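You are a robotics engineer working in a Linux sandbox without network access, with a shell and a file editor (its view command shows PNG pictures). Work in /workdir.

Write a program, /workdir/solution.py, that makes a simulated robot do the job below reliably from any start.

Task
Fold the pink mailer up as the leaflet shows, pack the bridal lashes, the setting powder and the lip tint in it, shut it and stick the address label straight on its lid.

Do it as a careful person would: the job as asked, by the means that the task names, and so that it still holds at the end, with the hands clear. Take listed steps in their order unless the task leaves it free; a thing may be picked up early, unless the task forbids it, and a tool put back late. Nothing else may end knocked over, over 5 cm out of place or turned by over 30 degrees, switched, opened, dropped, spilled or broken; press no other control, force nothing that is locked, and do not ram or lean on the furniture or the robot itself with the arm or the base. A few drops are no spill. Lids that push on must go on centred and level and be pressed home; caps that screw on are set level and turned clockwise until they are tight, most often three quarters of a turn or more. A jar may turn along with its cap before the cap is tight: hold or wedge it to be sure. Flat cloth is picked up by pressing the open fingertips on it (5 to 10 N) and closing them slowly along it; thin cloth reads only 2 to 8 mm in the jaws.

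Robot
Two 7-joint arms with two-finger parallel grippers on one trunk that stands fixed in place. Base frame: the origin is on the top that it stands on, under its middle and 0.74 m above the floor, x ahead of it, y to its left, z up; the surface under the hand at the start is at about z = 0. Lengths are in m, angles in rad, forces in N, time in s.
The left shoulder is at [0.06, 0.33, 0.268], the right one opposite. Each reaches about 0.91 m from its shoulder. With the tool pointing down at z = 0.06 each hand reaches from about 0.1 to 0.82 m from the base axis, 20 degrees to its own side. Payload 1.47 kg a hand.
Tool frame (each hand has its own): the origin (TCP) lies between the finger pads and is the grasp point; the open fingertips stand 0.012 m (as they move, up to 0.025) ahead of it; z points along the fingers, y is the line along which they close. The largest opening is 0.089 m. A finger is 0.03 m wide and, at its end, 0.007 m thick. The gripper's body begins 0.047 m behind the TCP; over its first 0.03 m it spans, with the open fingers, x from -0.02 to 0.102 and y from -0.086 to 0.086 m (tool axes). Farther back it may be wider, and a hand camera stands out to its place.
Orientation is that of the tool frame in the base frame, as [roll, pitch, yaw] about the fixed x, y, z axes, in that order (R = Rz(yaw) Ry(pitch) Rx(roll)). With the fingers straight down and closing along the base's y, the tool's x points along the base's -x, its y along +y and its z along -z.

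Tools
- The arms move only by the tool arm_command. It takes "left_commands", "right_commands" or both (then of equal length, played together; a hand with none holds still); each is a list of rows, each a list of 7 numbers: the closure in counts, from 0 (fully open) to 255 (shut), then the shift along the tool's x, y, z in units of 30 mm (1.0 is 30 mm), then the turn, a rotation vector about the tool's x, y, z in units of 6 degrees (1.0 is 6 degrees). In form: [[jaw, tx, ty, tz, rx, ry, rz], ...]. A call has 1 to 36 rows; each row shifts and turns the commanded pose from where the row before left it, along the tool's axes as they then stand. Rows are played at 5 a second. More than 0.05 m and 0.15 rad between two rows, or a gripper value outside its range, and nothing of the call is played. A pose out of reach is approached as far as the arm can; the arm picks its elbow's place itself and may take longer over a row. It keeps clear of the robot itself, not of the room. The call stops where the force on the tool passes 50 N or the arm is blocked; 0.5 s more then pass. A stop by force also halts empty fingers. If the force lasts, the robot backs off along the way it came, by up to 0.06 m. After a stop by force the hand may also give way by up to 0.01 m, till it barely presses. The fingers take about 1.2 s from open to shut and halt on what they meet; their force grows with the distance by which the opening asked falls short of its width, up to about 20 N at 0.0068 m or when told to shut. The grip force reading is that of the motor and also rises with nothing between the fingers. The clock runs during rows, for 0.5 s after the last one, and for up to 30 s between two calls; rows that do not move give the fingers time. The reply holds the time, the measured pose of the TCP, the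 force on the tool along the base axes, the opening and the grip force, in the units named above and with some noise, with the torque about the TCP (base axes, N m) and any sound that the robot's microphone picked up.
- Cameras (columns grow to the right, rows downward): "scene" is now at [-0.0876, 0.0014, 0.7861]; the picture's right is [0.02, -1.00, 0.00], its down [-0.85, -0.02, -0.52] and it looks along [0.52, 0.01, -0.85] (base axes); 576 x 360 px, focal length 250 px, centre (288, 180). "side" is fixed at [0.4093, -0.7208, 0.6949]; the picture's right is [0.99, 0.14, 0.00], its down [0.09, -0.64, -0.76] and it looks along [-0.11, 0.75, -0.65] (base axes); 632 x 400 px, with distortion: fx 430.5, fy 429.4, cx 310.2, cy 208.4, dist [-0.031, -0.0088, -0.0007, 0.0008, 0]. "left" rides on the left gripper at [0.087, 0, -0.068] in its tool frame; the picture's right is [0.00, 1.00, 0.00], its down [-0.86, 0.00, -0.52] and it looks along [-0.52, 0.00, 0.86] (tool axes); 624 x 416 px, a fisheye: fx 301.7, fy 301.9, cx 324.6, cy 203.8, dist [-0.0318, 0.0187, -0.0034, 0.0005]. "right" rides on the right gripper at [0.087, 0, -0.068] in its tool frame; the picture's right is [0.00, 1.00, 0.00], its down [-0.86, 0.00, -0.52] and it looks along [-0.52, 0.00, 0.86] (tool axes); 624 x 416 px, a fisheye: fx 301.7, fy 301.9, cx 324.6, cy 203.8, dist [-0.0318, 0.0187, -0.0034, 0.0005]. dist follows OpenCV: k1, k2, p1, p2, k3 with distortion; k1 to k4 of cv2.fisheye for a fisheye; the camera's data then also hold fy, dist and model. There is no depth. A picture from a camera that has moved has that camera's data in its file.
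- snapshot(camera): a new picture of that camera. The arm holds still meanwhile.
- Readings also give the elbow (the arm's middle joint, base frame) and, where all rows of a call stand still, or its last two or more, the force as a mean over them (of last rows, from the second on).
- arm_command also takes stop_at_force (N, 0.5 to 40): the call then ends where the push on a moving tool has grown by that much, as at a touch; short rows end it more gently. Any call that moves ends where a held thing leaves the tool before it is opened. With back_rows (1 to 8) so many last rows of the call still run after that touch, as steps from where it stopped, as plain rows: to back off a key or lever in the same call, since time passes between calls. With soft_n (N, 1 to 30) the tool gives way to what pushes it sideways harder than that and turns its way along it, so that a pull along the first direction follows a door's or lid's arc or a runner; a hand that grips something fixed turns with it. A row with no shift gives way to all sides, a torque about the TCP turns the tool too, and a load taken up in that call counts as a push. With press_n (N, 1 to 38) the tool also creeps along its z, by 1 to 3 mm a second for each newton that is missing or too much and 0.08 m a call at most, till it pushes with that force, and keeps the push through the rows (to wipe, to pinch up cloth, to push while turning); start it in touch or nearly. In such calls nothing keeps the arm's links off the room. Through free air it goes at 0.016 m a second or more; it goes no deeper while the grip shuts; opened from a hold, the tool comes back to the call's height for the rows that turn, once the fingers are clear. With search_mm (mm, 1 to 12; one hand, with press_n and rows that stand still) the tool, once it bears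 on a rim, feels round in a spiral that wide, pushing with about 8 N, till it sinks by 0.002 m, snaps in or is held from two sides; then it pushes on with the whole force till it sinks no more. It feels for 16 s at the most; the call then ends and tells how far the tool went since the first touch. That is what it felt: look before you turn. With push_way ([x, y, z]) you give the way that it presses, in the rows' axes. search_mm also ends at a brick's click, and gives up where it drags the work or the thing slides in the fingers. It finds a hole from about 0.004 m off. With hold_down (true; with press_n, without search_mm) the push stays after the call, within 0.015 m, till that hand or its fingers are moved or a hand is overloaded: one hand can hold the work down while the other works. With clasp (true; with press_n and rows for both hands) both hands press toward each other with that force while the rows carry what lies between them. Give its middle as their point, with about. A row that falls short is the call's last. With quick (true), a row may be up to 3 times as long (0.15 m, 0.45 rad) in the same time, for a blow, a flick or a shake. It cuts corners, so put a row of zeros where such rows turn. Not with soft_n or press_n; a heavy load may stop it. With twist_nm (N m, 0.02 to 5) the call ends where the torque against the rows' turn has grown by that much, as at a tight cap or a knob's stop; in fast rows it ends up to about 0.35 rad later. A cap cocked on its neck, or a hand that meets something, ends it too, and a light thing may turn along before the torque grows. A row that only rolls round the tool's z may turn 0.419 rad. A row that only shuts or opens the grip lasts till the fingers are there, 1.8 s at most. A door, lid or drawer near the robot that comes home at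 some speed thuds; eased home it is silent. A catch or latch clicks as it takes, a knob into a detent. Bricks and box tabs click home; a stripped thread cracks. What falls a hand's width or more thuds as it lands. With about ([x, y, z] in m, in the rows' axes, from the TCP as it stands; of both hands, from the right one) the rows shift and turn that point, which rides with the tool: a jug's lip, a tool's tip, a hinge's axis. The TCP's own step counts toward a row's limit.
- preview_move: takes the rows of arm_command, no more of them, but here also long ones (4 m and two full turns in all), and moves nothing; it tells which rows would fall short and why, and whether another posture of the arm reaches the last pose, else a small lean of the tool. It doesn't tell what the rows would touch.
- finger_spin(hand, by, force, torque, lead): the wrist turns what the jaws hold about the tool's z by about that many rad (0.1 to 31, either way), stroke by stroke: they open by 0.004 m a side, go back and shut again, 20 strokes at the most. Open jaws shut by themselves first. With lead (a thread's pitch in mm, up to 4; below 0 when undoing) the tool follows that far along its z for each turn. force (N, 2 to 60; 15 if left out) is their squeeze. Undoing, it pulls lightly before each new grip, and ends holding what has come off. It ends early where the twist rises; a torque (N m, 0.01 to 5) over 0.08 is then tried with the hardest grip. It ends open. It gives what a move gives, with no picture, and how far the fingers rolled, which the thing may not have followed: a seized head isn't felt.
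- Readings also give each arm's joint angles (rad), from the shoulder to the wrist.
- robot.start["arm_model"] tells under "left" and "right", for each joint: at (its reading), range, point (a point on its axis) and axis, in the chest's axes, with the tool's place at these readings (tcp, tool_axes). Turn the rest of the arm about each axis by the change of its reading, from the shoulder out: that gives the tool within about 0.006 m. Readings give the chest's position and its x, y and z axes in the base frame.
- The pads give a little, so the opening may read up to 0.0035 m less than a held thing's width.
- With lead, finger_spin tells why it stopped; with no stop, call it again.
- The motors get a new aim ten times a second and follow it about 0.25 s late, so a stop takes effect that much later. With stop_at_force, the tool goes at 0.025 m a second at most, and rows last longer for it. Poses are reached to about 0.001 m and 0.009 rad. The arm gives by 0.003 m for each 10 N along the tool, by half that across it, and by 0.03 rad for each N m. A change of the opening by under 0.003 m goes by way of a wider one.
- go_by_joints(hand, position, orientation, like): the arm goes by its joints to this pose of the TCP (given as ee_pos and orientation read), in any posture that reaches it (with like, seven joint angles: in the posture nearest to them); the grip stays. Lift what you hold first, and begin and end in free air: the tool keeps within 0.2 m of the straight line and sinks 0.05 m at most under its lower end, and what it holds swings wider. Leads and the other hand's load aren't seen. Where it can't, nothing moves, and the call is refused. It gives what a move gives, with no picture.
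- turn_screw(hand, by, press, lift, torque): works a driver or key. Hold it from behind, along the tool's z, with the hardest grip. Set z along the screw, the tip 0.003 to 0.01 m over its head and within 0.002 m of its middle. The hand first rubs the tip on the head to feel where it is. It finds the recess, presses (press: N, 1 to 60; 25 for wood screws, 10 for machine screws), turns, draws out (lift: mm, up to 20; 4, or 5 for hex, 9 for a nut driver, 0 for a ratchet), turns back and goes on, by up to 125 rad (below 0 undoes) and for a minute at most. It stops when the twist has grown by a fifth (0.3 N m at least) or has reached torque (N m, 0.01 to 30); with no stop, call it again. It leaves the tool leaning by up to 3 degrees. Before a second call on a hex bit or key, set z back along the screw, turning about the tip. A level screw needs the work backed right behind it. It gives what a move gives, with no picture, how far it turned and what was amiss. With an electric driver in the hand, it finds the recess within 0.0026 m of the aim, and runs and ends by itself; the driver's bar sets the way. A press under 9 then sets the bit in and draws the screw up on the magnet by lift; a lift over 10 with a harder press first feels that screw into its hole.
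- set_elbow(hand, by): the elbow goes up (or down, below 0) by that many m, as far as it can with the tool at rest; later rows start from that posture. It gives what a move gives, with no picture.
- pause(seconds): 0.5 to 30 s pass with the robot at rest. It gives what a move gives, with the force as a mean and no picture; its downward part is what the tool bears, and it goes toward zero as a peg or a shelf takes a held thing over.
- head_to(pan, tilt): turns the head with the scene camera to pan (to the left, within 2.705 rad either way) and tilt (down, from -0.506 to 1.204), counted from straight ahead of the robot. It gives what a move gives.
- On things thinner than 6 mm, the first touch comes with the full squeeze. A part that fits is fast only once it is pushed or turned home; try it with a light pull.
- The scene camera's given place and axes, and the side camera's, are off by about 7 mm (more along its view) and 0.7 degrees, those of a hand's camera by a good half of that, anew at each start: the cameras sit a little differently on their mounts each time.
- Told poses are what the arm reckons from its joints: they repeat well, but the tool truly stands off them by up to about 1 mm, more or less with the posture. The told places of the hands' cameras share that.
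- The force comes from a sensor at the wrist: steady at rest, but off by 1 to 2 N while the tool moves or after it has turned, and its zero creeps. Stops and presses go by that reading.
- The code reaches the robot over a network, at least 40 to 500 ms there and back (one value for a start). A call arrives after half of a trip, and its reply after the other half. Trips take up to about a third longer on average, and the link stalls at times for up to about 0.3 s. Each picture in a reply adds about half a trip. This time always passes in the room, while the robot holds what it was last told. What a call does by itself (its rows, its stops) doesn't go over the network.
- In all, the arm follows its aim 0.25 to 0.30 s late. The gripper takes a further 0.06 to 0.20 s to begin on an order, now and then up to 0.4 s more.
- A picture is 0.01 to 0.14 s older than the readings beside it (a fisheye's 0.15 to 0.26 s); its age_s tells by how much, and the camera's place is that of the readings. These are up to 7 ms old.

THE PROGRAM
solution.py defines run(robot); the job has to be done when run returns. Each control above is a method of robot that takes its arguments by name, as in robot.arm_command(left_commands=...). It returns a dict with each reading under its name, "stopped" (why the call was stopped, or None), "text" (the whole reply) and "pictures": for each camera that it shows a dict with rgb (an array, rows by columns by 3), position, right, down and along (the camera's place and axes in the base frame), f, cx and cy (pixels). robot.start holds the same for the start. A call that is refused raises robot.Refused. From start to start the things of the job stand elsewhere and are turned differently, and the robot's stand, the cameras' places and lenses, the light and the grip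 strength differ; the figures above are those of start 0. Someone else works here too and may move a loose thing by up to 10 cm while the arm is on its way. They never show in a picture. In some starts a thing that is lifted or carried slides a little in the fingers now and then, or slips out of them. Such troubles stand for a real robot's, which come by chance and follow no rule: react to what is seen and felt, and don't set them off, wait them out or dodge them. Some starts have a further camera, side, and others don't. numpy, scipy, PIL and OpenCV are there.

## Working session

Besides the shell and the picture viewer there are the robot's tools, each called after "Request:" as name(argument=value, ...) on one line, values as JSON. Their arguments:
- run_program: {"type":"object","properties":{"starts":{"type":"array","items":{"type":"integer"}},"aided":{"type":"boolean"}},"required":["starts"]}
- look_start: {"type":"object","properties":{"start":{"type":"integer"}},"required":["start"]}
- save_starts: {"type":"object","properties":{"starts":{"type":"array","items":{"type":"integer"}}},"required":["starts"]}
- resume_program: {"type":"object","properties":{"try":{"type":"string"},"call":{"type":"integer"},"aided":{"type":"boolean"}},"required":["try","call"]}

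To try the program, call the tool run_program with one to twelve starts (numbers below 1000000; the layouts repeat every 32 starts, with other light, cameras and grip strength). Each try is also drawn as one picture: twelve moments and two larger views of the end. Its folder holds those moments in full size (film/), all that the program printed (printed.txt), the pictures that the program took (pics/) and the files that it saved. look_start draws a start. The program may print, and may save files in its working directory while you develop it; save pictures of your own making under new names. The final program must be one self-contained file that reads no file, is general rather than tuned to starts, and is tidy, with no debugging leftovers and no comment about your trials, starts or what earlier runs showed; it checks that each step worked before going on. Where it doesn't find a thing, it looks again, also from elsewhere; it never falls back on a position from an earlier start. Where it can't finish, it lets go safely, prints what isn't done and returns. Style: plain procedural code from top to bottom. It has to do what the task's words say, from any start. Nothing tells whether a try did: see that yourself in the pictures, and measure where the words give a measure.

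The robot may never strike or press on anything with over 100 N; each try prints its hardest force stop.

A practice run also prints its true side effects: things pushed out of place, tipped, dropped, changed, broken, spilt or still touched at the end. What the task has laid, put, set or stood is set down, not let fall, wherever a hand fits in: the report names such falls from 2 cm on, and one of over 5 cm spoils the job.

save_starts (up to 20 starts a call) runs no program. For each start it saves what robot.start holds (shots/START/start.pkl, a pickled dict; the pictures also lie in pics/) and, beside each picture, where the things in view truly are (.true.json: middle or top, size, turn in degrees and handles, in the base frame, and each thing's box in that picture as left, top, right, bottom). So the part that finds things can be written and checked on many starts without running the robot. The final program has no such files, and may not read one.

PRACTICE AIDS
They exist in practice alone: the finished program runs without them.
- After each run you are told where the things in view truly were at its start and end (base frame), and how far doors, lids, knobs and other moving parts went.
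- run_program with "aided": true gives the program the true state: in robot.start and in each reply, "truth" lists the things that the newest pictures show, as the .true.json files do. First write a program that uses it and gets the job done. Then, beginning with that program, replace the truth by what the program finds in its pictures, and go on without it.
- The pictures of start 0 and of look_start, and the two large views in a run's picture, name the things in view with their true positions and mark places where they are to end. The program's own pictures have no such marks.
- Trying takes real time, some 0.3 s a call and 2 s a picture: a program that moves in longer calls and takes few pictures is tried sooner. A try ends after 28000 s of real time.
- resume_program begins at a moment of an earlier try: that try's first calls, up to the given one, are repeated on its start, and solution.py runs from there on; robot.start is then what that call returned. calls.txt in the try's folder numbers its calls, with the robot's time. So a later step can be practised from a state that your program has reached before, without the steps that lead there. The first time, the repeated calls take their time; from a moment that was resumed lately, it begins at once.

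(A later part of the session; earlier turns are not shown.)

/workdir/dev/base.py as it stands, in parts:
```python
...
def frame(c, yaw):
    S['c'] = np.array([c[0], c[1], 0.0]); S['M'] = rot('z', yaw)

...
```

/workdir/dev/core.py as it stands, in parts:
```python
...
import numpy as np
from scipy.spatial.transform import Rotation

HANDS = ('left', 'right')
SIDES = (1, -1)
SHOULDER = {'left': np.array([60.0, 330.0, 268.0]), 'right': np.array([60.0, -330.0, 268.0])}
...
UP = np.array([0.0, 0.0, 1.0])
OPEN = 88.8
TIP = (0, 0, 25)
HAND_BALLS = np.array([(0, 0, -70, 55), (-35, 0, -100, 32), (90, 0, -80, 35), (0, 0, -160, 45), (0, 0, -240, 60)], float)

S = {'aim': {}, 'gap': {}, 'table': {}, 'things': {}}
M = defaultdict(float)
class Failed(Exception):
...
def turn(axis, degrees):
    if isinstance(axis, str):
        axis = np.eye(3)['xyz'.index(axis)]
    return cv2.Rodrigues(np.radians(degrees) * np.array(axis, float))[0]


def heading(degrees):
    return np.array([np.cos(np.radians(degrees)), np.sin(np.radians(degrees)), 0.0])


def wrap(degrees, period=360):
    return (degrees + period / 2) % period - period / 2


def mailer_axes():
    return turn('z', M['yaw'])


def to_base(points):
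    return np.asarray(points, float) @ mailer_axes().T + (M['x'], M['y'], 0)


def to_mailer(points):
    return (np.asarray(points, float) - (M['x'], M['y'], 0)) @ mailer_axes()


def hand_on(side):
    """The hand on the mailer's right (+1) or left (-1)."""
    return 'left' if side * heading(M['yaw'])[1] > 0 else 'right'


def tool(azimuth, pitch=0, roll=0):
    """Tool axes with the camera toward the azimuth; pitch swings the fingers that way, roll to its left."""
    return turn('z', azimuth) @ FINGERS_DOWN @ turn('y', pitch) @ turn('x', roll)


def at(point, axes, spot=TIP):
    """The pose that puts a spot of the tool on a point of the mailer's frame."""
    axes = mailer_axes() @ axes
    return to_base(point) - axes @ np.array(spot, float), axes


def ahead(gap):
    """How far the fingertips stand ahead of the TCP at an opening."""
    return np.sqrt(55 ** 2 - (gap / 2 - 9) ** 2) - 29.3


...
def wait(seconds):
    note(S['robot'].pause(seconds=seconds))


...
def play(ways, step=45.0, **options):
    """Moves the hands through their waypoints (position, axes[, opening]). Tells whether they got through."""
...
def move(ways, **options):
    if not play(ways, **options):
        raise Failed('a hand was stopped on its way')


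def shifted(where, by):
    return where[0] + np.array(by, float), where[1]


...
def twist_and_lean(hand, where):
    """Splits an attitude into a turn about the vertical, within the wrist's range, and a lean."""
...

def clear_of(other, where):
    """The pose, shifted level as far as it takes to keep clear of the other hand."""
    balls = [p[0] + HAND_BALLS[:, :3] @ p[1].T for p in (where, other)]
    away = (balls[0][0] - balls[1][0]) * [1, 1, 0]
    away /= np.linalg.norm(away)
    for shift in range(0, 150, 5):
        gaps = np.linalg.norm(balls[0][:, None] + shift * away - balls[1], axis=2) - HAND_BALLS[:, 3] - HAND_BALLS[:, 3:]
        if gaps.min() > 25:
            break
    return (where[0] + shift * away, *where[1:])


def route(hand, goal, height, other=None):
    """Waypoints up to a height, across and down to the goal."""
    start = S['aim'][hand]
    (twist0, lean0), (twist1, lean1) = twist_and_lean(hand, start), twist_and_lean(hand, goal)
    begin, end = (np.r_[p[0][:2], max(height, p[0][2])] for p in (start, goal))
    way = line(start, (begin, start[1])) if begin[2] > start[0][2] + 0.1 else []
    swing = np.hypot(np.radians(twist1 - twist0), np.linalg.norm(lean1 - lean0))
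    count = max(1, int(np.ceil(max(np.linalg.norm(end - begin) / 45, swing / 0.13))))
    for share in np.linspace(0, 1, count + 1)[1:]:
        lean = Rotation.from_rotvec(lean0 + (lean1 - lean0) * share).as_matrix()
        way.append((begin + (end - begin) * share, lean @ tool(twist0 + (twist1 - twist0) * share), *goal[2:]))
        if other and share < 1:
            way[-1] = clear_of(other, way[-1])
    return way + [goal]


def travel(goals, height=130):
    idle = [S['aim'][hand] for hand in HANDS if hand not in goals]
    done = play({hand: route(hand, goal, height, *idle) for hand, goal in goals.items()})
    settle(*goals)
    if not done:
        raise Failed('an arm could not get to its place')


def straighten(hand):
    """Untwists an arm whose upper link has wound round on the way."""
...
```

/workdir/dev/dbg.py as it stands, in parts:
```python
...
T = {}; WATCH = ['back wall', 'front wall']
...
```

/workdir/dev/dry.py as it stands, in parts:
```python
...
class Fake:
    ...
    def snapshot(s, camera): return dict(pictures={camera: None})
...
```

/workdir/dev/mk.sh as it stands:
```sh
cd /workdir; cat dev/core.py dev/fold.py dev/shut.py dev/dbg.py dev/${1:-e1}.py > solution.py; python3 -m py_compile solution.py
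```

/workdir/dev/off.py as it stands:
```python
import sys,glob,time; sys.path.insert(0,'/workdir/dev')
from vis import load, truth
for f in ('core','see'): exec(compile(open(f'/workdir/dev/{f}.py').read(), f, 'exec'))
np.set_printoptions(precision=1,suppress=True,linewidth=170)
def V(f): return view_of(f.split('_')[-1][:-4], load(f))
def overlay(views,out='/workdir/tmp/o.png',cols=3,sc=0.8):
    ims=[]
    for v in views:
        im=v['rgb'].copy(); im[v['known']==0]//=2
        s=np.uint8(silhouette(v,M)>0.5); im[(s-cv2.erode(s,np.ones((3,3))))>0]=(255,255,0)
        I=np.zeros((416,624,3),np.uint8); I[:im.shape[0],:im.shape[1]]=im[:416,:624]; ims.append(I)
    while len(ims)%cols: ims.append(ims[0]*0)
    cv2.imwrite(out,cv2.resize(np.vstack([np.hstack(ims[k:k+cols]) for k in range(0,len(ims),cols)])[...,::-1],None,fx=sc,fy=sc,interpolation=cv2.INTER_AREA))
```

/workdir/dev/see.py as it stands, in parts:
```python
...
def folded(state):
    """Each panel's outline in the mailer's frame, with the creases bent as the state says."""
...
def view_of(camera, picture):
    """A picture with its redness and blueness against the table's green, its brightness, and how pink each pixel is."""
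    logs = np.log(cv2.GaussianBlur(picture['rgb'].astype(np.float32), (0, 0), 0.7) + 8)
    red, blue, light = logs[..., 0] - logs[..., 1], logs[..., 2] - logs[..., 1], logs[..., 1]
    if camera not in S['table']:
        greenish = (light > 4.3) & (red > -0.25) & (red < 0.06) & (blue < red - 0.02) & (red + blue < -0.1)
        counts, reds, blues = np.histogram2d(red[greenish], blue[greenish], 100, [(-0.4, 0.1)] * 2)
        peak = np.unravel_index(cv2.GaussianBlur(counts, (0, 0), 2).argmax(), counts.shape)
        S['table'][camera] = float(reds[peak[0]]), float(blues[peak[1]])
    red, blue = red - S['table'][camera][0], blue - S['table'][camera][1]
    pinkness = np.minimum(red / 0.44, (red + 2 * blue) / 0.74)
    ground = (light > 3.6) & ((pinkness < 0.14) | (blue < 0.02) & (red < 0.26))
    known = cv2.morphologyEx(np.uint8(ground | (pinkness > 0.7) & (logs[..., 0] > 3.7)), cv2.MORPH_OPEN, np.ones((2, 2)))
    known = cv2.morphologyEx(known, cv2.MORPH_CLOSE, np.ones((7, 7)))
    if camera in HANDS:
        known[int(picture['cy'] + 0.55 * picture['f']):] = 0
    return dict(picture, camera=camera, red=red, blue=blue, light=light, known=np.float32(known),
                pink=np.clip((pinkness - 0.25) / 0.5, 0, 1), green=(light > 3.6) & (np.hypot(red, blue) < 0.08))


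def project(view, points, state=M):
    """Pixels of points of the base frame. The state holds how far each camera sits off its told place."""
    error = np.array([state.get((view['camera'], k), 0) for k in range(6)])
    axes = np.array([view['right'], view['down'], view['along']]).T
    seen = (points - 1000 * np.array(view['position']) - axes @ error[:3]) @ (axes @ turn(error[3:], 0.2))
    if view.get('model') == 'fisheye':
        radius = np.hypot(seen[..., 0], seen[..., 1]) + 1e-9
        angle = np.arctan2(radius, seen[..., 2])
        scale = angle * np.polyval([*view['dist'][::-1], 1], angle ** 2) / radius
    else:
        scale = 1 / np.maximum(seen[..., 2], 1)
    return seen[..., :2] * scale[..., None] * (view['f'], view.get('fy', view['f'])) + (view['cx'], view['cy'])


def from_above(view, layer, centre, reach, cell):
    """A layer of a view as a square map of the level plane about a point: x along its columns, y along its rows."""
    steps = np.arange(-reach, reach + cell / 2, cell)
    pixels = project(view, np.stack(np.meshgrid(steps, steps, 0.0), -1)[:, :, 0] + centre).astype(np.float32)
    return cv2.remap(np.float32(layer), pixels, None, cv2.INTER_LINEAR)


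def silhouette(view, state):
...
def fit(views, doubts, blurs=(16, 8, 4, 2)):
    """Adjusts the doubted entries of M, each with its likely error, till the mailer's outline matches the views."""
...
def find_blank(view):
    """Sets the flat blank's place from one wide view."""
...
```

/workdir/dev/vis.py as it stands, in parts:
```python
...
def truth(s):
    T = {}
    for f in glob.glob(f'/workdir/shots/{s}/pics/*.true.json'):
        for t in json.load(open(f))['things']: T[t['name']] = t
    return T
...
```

View /workdir/tmp/o.png

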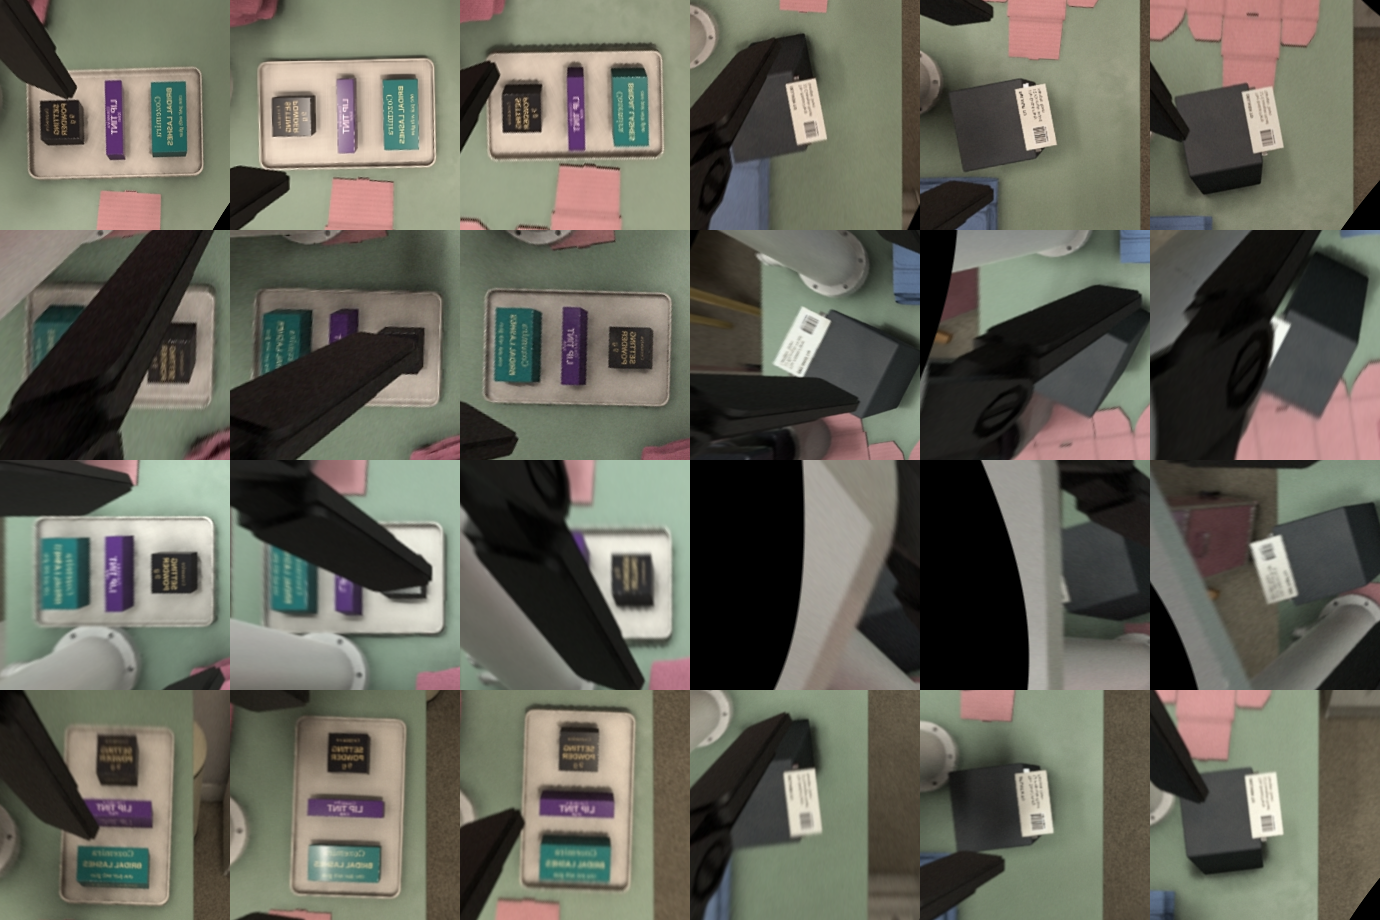

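```bash
cd /workdir && python3 - <<'E'
s=open('dev/see.py').read()
s=s.replace("greenish = (light > 4.3) & (red > -0.25) & (red < 0.06) & (blue < red - 0.02) & (red + blue < -0.1)","greenish = (light > 4.5) & (np.maximum(red, blue) < 0.04) & (red + blue < -0.12)")
s=s.replace('''def project(view, points, state=M):
    """Pixels of points of the base frame. The state holds how far each camera sits off its told place."""
    error = np.array([state.get((view['camera'], k), 0) for k in range(6)])
    axes = np.array([view['right'], view['down'], view['along']]).T
    seen = (points - 1000 * np.array(view['position']) - axes @ error[:3]) @ (axes @ turn(error[3:], 0.2))
''','''def camera_pose(view, state):
    """A view's place and axes. The state holds how far each camera sits off what is told."""
    error = np.array([state.get((view['camera'], k), 0) for k in range(6)])
    axes = np.array([view['right'], view['down'], view['along']]).T
    return 1000 * np.array(view['position']) + axes @ error[:3], axes @ turn(error[3:], 0.2)


def project(view, points, state=M):
    """The pixels of points of the base frame."""
    place, axes = camera_pose(view, state)
    seen = (points - place) @ axes
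''')
s=s.replace('''def from_above(''','''def cast(view, pixels, height):
    """Where the rays of pixels meet a level plane."""
    place, axes = camera_pose(view, M)
    flat = (pixels - np.array([view['cx'], view['cy']], float)) / (view['f'], view.get('fy', view['f']))
    if view.get('model') == 'fisheye':
        flat = cv2.fisheye.undistortPoints(flat[None], np.eye(3), np.array(view['dist'], float))[0]
    rays = np.c_[flat, np.ones(len(flat))] @ axes.T
    return place + rays * (height - place[2]) / np.minimum(rays[:, 2:], -0.05)


def from_above(''',1)
s+='''

def patches(view, name, top):
    """Each patch with a thing's colour and about its size, as points of the plane of its top."""
    red, blue, light = view['red'], view['blue'], view['light']
    coloured = {POWDER: (light < 4.6) & (red > 0) & (red < 0.42) & (blue < 0.3),
                LASHES: (red < -0.12) & (blue > -0.05) & (blue < 0.24),
                TINT: (red > 0.15) & (blue > 0.22) & (blue > 0.9 * red),
                LABEL: (light > 4.95) & (red > 0.07) & (red < 0.29)}[name]
    coloured = cv2.morphologyEx(np.uint8(coloured), cv2.MORPH_CLOSE, np.ones((3, 3)))
    for contour in cv2.findContours(coloured, cv2.RETR_LIST, cv2.CHAIN_APPROX_NONE)[0]:
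        if cv2.contourArea(contour, oriented=True) < -60:
            rim = cast(view, contour[:, 0], top)
            if 40 < np.ptp(rim, axis=0).max() < 150:
                centre = rim.mean(0)
                filled = from_above(view, cv2.drawContours(0 * coloured, [contour], 0, 1, -1), centre, 80, 1) > 0.5
                smooth = cv2.morphologyEx(np.uint8(filled), cv2.MORPH_OPEN, cv2.getStructuringElement(cv2.MORPH_ELLIPSE, (15, 15)))
                if smooth.any():
                    yield centre + np.pad(np.argwhere(smooth.T) - 80, ((0, 0), (0, 1)))


def sightings(view, name, top):
    """The likeness, top centre and yaw of each patch that may be the thing. A label has its feeder to its left."""
    for points in patches(view, name, top):
        centre, sides, yaw = cv2.minAreaRect(np.float32(points[:, :2]))
        centre, yaw = np.r_[centre, top], yaw + 90 * (sides[0] < sides[1])
        wrong = np.r_[np.sort(sides)[::-1] - SIZE[name][:2], 60 * (1 - len(points) / np.prod(sides))]
        likeness = np.exp(-wrong @ wrong / (60 if name == LABEL else 250))
        if name == LABEL:
            slate = (view['light'] < 4.8) & (view['blue'] > 0.05) & (view['blue'] < 0.28) & (view['red'] < 0.25)
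            backing, yaw = max((from_above(view, slate, centre + 60 * heading(way + 90), 24, 4).mean(), way) for way in (yaw, yaw + 180))
            likeness *= backing
        if likeness > 0.15:
            yield likeness, centre, yaw


def find(views, name, top):
    """The sighting of a thing that the views back best, with the strength of that backing."""
    seen = [sighting for view in views for sighting in sightings(view, name, top)]
    backed = [(sum(other[0] * np.exp(-np.linalg.norm(other[1] - centre) / 15) for other in seen), centre, yaw) for _, centre, yaw in seen]
    return max(backed, key=lambda sighting: sighting[0], default=(0, None, None))
'''
open('dev/see.py','w').write(s)
s=open('dev/core.py').read()
s=s.replace("from scipy.spatial","from scipy import ndimage\nfrom scipy.spatial")
s=s.replace("\nS = {","""POWDER, LASHES, TINT, LABEL = 'setting powder', 'bridal lashes', 'lip tint', 'address label'
SIZE = {POWDER: (56, 56, 17), LASHES: (100, 50, 17), TINT: (105, 24, 19), LABEL: (89, 44, 0)}
TOP = {POWDER: 21, LASHES: 21, TINT: 23, LABEL: 76}

S = {""")
open('dev/core.py','w').write(s)
E
cat > tmp/v.py <<'E'
exec(open('/workdir/dev/off.py').read())
print([round(float(find_blank((M.clear(), S['table'].clear(), V(f'shots/{s}/pics/000_scene.png'))[2])),2) for s in range(32)])
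for s in (0,7,11,24):
    M.clear(); S['table'].clear(); T=truth(s)
    vs=[V(f) for f in sorted(glob.glob(f'runs/079_start{s}/pics/*.png'))[-9:]]
    find_blank(vs[-1])
    fit(vs[:6]+vs[-1:],{'x':30,'y':30,'yaw':10,**{(c,k):(4 if k<3 else 2)*(1+(c=='scene')) for c in S['table'] for k in range(6)}})
    t=time.time()
    for n in SIZE:
        b,c,y=find(vs,n,TOP[n]); c0,y0=(1000*np.array(T[n]['centre']),T[n]['yaw']) if n in T else (c,y)
        print(s,n[:6],round(b,1),(c-c0)[:2],round(wrap(y-y0),1),'|',*[f"{k}:{l:.1f}({(c-c0)[0]:.0f},{(c-c0)[1]:.0f},{wrap(y-y0,360 if n==LABEL else 90):.0f})" for k,v in enumerate(vs) for l,c,y in sightings(v,n,TOP[n])])
    print(time.time()-t)
E
python3 tmp/v.py
```

```text
[1.14, 1.13, 1.06, 1.19, 1.11, 1.13, 1.03, 1.0, 1.06, 1.03, 1.14, 0.95, 1.18, 1.12, 1.11, 1.17, 1.1, 1.21, 0.94, 1.1, 1.06, 1.16, 1.18, 1.03, 1.04, 1.12, 1.16, 1.08, 1.14, 1.05, 1.11, 1.23]
0 settin 1.0 [0.3 2.1] -89.0 | 0:0.5(9,34,-14) 7:0.3(2,-11,1) 8:0.8(0,2,1)
0 bridal 3.7 [ 1.4 -0.5] 1.0 | 0:0.9(2,23,-0) 1:1.0(2,-1,1) 3:0.9(3,2,1) 5:1.0(1,-0,1) 7:0.7(1,-6,1) 8:0.7(0,4,1)
0 lip ti 3.3 [ 3.1 -0.9] -0.0 | 0:0.2(2,38,1) 1:1.0(3,-1,0) 3:0.7(3,3,-0) 5:0.9(3,-1,-0) 7:0.5(1,-7,0) 8:0.6(-0,1,1)
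0 addres 2.8 [ 1.3 -0.5] 1.0 | 2:0.9(0,-0,1) 4:0.9(1,-0,1) 6:0.8(2,-0,1) 8:0.4(-1,-1,2)
1.0774250030517578
7 settin 0.8 [2.5 3. ] -180.0 | 2:0.2(131,-763,-6) 6:0.8(2,3,0) 8:0.2(-621,241,39)
7 bridal 0.7 [5.7 0.6] 178.0 | 6:0.7(6,1,-2)
7 lip ti 0.7 [5.3 0.3] 179.8 | 6:0.7(5,0,-0)
7 addres 1.2 [ 1.1 -0.7] 0.5 | 1:0.4(0,-2,0) 3:0.4(-1,2,1) 8:0.5(1,-1,1)
0.8346245288848877
11 settin 1.3 [-4.9 -3.2] -90.0 | 2:0.6(8,-3,0) 3:0.2(9,-13,0) 4:0.4(-256,221,-5) 5:0.2(6,-17,0) 8:0.3(-243,252,0) 8:0.9(-5,-3,0)
11 bridal 2.0 [10.  -2.1] -180.0 | 0:0.6(11,2,0) 1:0.6(6,-16,0) 2:0.4(10,-2,0) 3:0.3(10,-10,0) 4:0.3(8,7,0) 5:0.3(7,-12,0) 8:0.9(-1,-2,0)
11 lip ti 1.4 [ 9.6 -2.1] -180.0 | 0:0.6(10,2,0) 2:0.5(10,-2,0) 3:0.2(10,-11,0) 8:0.8(-3,-3,1)
11 addres 0.7 [ 1.4 -0.6] 0.2 | 7:0.7(1,-1,0)
1.1772656440734863
24 settin 1.4 [2.5 0.7] -2.0 | 3:0.2(3,10,-2) 5:0.9(3,1,-2) 7:0.2(1,-7,-2) 8:0.5(-5,4,1)
24 bridal 2.2 [-2.4  1.1] -180.0 | 0:0.2(-0,12,-0) 1:0.3(2,0,-0) 3:0.9(2,4,0) 7:0.6(1,-5,-0) 8:0.9(-2,1,0)
24 lip ti 2.7 [0.4 1.1] -179.9 | 1:0.9(0,1,0) 3:0.2(7,8,-0) 5:1.0(1,0,-0) 7:0.6(0,-5,0) 8:0.6(-4,3,-1)
24 addres 2.3 [ 0.8 -1.1] -0.6 | 2:0.7(1,-2,0) 4:0.7(1,-1,-1) 6:0.6(-0,0,-1) 8:0.4(-1,-1,-0)
1.026648998260498
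```

```bash
cd /workdir && python3 - <<'E'
s=open('dev/see.py').read()
s=s.replace("""        likeness = np.exp(-wrong @ wrong / (60 if name == LABEL else 250))
""","""        sight = 1000 * np.array(view['position']) - centre
        likeness = np.exp(-wrong @ wrong / (90 if name == LABEL else 250)) * sight[2] / np.linalg.norm(sight)
""")
s=s[:s.index('def find(views')]+'''def find(views, name, top, near=None):
    """The top centre and yaw of a thing as the views back them best, or None."""
    seen = [sighting for view in views for sighting in sightings(view, name, top)]
    backing = [sum(other[0] * np.exp(-np.linalg.norm(other[1] - centre) / 15) for other in seen)
               * (1 if near is None else np.exp(-np.sum((centre - near)[:2] ** 2) / 250 ** 2)) for _, centre, _ in seen]
    return seen[np.argmax(backing)][1:] if max(backing, default=0) > 0.2 else None


def look(*cameras):
    wait(0.5)
    return [view_of(camera, S['robot'].snapshot(camera=camera)['pictures'][camera]) for camera in cameras]


def bareness(views):
    """The share of the mailer's silhouette that isn't pink."""
    covered = [silhouette(view, M) * view['known'] for view in views]
    return sum((part * (1 - view['pink'])).sum() for part, view in zip(covered, views)) / (sum(part.sum() for part in covered) + 1)


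def locate(*creases):
    """Looks where the mailer lies now and how far the named creases are bent."""
    views = look(*HANDS, 'scene')
    before, doubts = dict(M), {'x': 30, 'y': 30, 'yaw': 15, **{crease: 15 for crease in creases}}
    for shift in [0 * UP] + [70 * heading(way) for way in range(0, 360, 60)]:
        M.update(before, x=before['x'] + shift[0], y=before['y'] + shift[1])
        if shift.any() or bareness(views) > 0.2:
            fit(views, {'x': 60, 'y': 60, 'yaw': 20}, (16,))
        fit(views, doubts, (8, 4, 2))
        if bareness(views) < 0.06:
            return
    M.update(before)
    raise Failed('the mailer does not look as it should')
'''
open('dev/see.py','w').write(s)

s=open('dev/core.py').read()
a,b=s.index('def route('),s.index('def travel(')
s=s[:a]+'''def route(hand, goal, height, other=None):
    """Waypoints up to a height that clears the mailer, across and down to the goal."""
    start = S['aim'][hand]
    (twist0, lean0), (twist1, lean1) = twist_and_lean(hand, start), twist_and_lean(hand, goal)
    swing = np.hypot(np.radians(twist1 - twist0), np.linalg.norm(lean1 - lean0))
    card = to_base(np.vstack([outline[1] for outline in folded(M).values()]))
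    across = []
    for share in np.linspace(0, 1, 2 + int(max(np.linalg.norm(goal[0] - start[0]) / 45, swing / 0.13))):
        lean = Rotation.from_rotvec(lean0 + (lean1 - lean0) * share).as_matrix()
        where = start[0] + (goal[0] - start[0]) * share, lean @ tool(twist0 + (twist1 - twist0) * share)
        for centre, radius in zip(balls(where), HAND_BALLS[:, 3] + 10):
            under = card[np.linalg.norm((card - centre)[:, :2], axis=1) < radius, 2]
            height = max(height, under.max(initial=0) + radius + where[0][2] - centre[2])
        across.append(where)
    across = [(np.maximum(position, (-np.inf, -np.inf, height)), axes) for position, axes in across]
    if other:
        across[1:-1] = [clear_of(other, where) for where in across[1:-1]]
    return across[:1] + [(*where, *goal[2:]) for where in across[1:]] + [goal]


'''+s[b:]
a,b=s.index('def clear_of('),s.index('def route(')
s=s[:a]+'''def balls(where):
    return where[0] + HAND_BALLS[:, :3] @ where[1].T


def clear_of(other, where):
    """The pose, shifted level as far as it takes to keep clear of the other hand."""
    away = (balls(where) - balls(other)).mean(0) * [1, 1, 0]
    for shift in range(0, 150, 5):
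        moved = shifted(where, shift * away / np.linalg.norm(away))
        if (np.linalg.norm(balls(moved)[:, None] - balls(other), axis=2) - HAND_BALLS[:, 3] - HAND_BALLS[:, 3:]).min() > 25:
            break
    return moved


'''+s[b:]
s=s.replace("HAND_BALLS = np.array([(0, 0, -70, 55), (-35, 0, -100, 32), (90, 0, -80, 35), (0, 0, -160, 45), (0, 0, -240, 60)], float)",
"HAND_BALLS = np.array([(0, 0, 8, 20), (0, 30, -35, 25), (0, -30, -35, 25), (0, 0, -75, 52), (-35, 0, -100, 30), (89, 0, -80, 28),\n                       (0, 0, -160, 45), (0, 0, -240, 55)], float)")
s=s.replace('''def ahead(gap)''','''def swung(where, pivot, axis, degrees):
    """A pose turned about an axis of the mailer's frame."""
    rotation = mailer_axes() @ turn(axis, degrees) @ mailer_axes().T
    return to_base(pivot) + rotation @ (where[0] - to_base(pivot)), rotation @ where[1]


def ahead(gap)''')
s=s.replace('''def tool(azimuth''','''def side_of(hand):
    return 1 if hand_on(1) == hand else -1


def partner(hand):
    return HANDS[hand == 'left']


def tool(azimuth''')
s=s.replace("'things': {}}","'things': {}, 'carrier': None, 'load': None}")
s=s.replace("TIP = (0, 0, 25)\n","TIP = (0, 0, 25)\nFRONT_CREASE, BACK_CREASE = np.array([0, -51.5, 1.5]), np.array([0, 51.5, 1.5])\n")
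open('dev/core.py','w').write(s)
E
cat > dev/room.py <<'E'


# ---------------------------------------------------------------- the room on the table

def park(hand, y=None):
    """Takes a hand high up beside the mailer, with its camera on it."""
    y = M['y'] if y is None else y
    position = np.array([np.clip(M['x'], 270, 400), y + 250 * np.sign(SHOULDER[hand][1]), 260])
    azimuth = np.degrees(np.arctan2(position[1] - y, position[0] - M['x']))
    if np.linalg.norm(position - S['aim'][hand][0]) > 30:
        travel({hand: (position, tool(azimuth), OPEN)})
        straighten(hand)


def review(*creases):
    """Parks the free hands and finds the mailer again."""
    for hand in HANDS:
        if hand != S['carrier']:
            park(hand)
    locate(*creases)


def look_from(*stands, middle=0):
    """Views of both hands from mirrored stands (x, y, z, azimuth, pitch)."""
    views = []
    for x, y, z, azimuth, pitch in stands:
        travel({hand: (np.array([x, middle + side * y, z], float), tool(side * azimuth, pitch), OPEN) for hand, side in zip(HANDS, SIDES)})
        views += look(*HANDS)
    return views


def search(names, views):
    """Finds things in the views, and looks from more places while one is missing."""
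    for stand in ((320, 360, 250, 0, 15), (230, 560, 250, 25, 10), (250, 170, 220, -30, 0), (130, 570, 220, 70, 10), (400, 470, 220, 60, 5), None):
        near = None
        for name in names:
            S['things'][name] = find(views, name, TOP[name], near if name == POWDER else None)
            near = S['things'][name][0] if S['things'][name] else near
        missing = [name for name in names if not S['things'][name]]
        if not missing:
            return
        if stand:
            views += look_from(stand)
    raise Failed(f'the {missing[0]} was not found')


def survey():
    """Finds everything, learns how the cameras sit from the flat blank, and maps the free room."""
    views = look_from((320, 360, 250, 0, 15), (230, 560, 250, 25, 10))
    scene = look('scene')
    expect(find_blank(scene[0]) > 0.6, 'the flat mailer was not found')
    near = look_from((330, 210, 230, 75, 5), (290, 150, 200, -25, 5), middle=M['y']) + scene
    fit(near + views[:2], {'x': 30, 'y': 30, 'yaw': 10, **{(camera, k): (4 if k < 3 else 2) * (1 if camera in HANDS else 2)
                                                           for camera in S['table'] for k in range(6)}})
    expect(bareness(near) < 0.03, 'the mailer did not lie still')
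    views += near
    search((LABEL, LASHES, TINT, POWDER), views)
    map_room(views)


def map_room(views):
    """Notes where the table ends, and how far each place above it is from the nearest obstacle."""
    x, y, z = np.meshgrid(*(np.arange(low, high + 1, 10.0) for low, high in zip(ROOM_CORNER, (1100, 800, 400))), indexing='ij', sparse=True)
    votes = sum(from_above(view, view['green'] | (silhouette(view, M) > 0), (300, 0, 0), 800, 10).T for view in views)
    robot = (np.hypot(x, y) < 52) & (z < 65) | (abs(y) < 25) & (x < np.where(z < 125, 75, 55 - z / 8)) | (np.hypot(x - 60, abs(y) - 330) < 64)
    taken = ndimage.binary_opening(votes < 1.3, np.ones((4, 4)))[..., None] & ~ndimage.binary_dilation(robot[..., :1], iterations=2)
    far = x[(x > 330) & (taken[:, abs(y.ravel()) < 200].mean(1, keepdims=True) > 0.15) | (x > 600)].min() - 5
    beside = {name: np.hypot(x - centre[0], y - centre[1]) for name, (centre, _) in S['things'].items()}
    height = np.where(np.minimum.reduce([beside[name] for name in (POWDER, LASHES, TINT)]) < 125, 20, 75) * taken
    if heading(M['yaw'])[1] < 0:
        # The mailer's lid points to the leaflet, which leans away from it.
        height, S['edge'] = np.maximum(height, np.minimum(28 * np.cumsum(taken & (x > far), 0), 270)), np.inf
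    else:
        height, S['edge'] = height * ((x < far - 10) | (beside[LASHES] < 90) | (beside[POWDER] < 90)), far
    solid = (z < height + 5) & (height > 0) | (beside[LABEL] < 48) & (z < 85) | robot & (z > 15)
    S['room'] = ndimage.distance_transform_edt(~solid, 10) - 5


def placed(points, places):
    """Points of the mailer's frame in the base frame, for many places (x, y, yaw) of the mailer."""
    flat = (points @ [1, 1j, 0]) * np.exp(1j * np.radians(places[..., 2:])) + places[..., :1] + 1j * places[..., 1:2]
    return np.stack(np.broadcast_arrays(flat.real, flat.imag, points[:, 2]), -1)


def clearance(points, places):
    cells = np.moveaxis(placed(points, places) - ROOM_CORNER, -1, 0) / 10
    return ndimage.map_coordinates(S['room'], cells, order=1, mode='nearest')


def hand_margin(hand, where, places):
    """How much reach, wrist turn and room a hand has to spare in a pose that rides with the mailer."""
    wrist = placed(to_mailer([where[0] - 247 * where[1][:, 2]]), places)[..., 0, :] - SHOULDER[hand]
    distance, radial = np.linalg.norm(wrist, axis=-1), np.degrees(np.arctan2(wrist[..., 1], wrist[..., 0]))
    twist = wrap(twist_and_lean(hand, where)[0] + places[..., 2] - M['yaw'] - radial)
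    room = (clearance(to_mailer(balls(where)), places) - HAND_BALLS[:, 3]).min(-1)
    return np.minimum.reduce([distance - 222, 655 - distance, 2 * (171 - abs(twist)), room])


def card_margin(bends, places, support):
    points = np.vstack([outline[1] for outline in folded({**M, **bends}).values()])
    points = points[np.unique(np.round(points / 25), axis=0, return_index=True)[1]]
    return np.minimum(clearance(points, places).min(-1), S['edge'] - support - places[..., 0])


def make_room(needs, bends=({},), support=20, facing=None):
    """Slides the gripped mailer to the nearest place where the hands can take the needed poses and the card can bend.

    The needs list poses by the side of the hand; support is how far from the table's edge the base's middle must stay.
    """
    hand, start = S['carrier'], np.array([M['x'], M['y'], M['yaw']])
    facing = facing or 90 * np.sign(heading(M['yaw'])[1])
    spans = (24, 22, 12 if abs(wrap(M['yaw'] - facing)) < 90 else 46)
    places = start + np.stack(np.meshgrid(*(np.arange(-n, n + 1) for n in spans), indexing='ij'), -1) * (10, 10, 5)
    passing = np.minimum(card_margin({}, places, -20), hand_margin(hand, S['aim'][hand], places))
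    margin = np.minimum.reduce([passing, 5 * (55 - abs(wrap(places[..., 2] - facing)))]
                               + [card_margin(bend, places, support) for bend in bends]
                               + [hand_margin(HANDS[int(side * facing < 0)], where, places) for side in needs for where in needs[side]])
    toll, cost = 1 + np.minimum(passing - 8, 0) ** 2 / 10, np.full(margin.shape, 1e6)
    cost[spans] = 0
    strides = np.linalg.norm(np.indices((3, 3, 3)) - 1, axis=0)
    for _ in range(2 * max(spans)):
        cost = np.minimum(cost, ndimage.grey_erosion(cost, structure=-strides, mode='nearest') + toll)
    cells = [np.array(np.unravel_index((np.minimum(margin, 12) - cost / 8).argmax(), cost.shape))]
    if margin[spans] > min(margin[tuple(cells[0])] - 3, 6):
        return
    cost = np.pad(cost, 1, constant_values=1e6)
    while tuple(cells[-1]) != spans:
        around = cost[tuple(slice(k, k + 3) for k in cells[-1])] + strides
        cells.append(cells[-1] - 1 + np.unravel_index(around.argmin(), around.shape))
    path = np.array([places[tuple(cell)] for cell in cells[::-1]])
    park(partner(hand), path[:, 1].min() if hand == 'left' else path[:, 1].max())
    spot, attitude = to_mailer(S['aim'][hand][0]), mailer_axes().T @ S['aim'][hand][1]
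    way = []
    for M['x'], M['y'], M['yaw'] in path:
        way.append(at(spot, attitude, (0, 0, 0)))
    move({hand: way})
    check_grip()
    review()
E
sed -i "s/^TIP = (0, 0, 25)/TIP = (0, 0, 25)\nROOM_CORNER = np.array([-500, -800, 0])/" dev/core.py
python3 - <<'E'
s=open('/workdir/dev/core.py').read()
s=s.replace('''    pass

''','''    pass


def expect(condition, trouble):
    if not condition:
        raise Failed(trouble)

''',1)
s=s.replace("""    if not play(ways, **options):
        raise Failed('a hand was stopped on its way')""","""    expect(play(ways, **options), 'a hand was stopped on its way')""")
s=s.replace("""    if not done:
        raise Failed('an arm could not get to its place')""","""    expect(done, 'an arm could not get to its place')""")
open('/workdir/dev/core.py','w').write(s)
E
```

```text
(no output)
```

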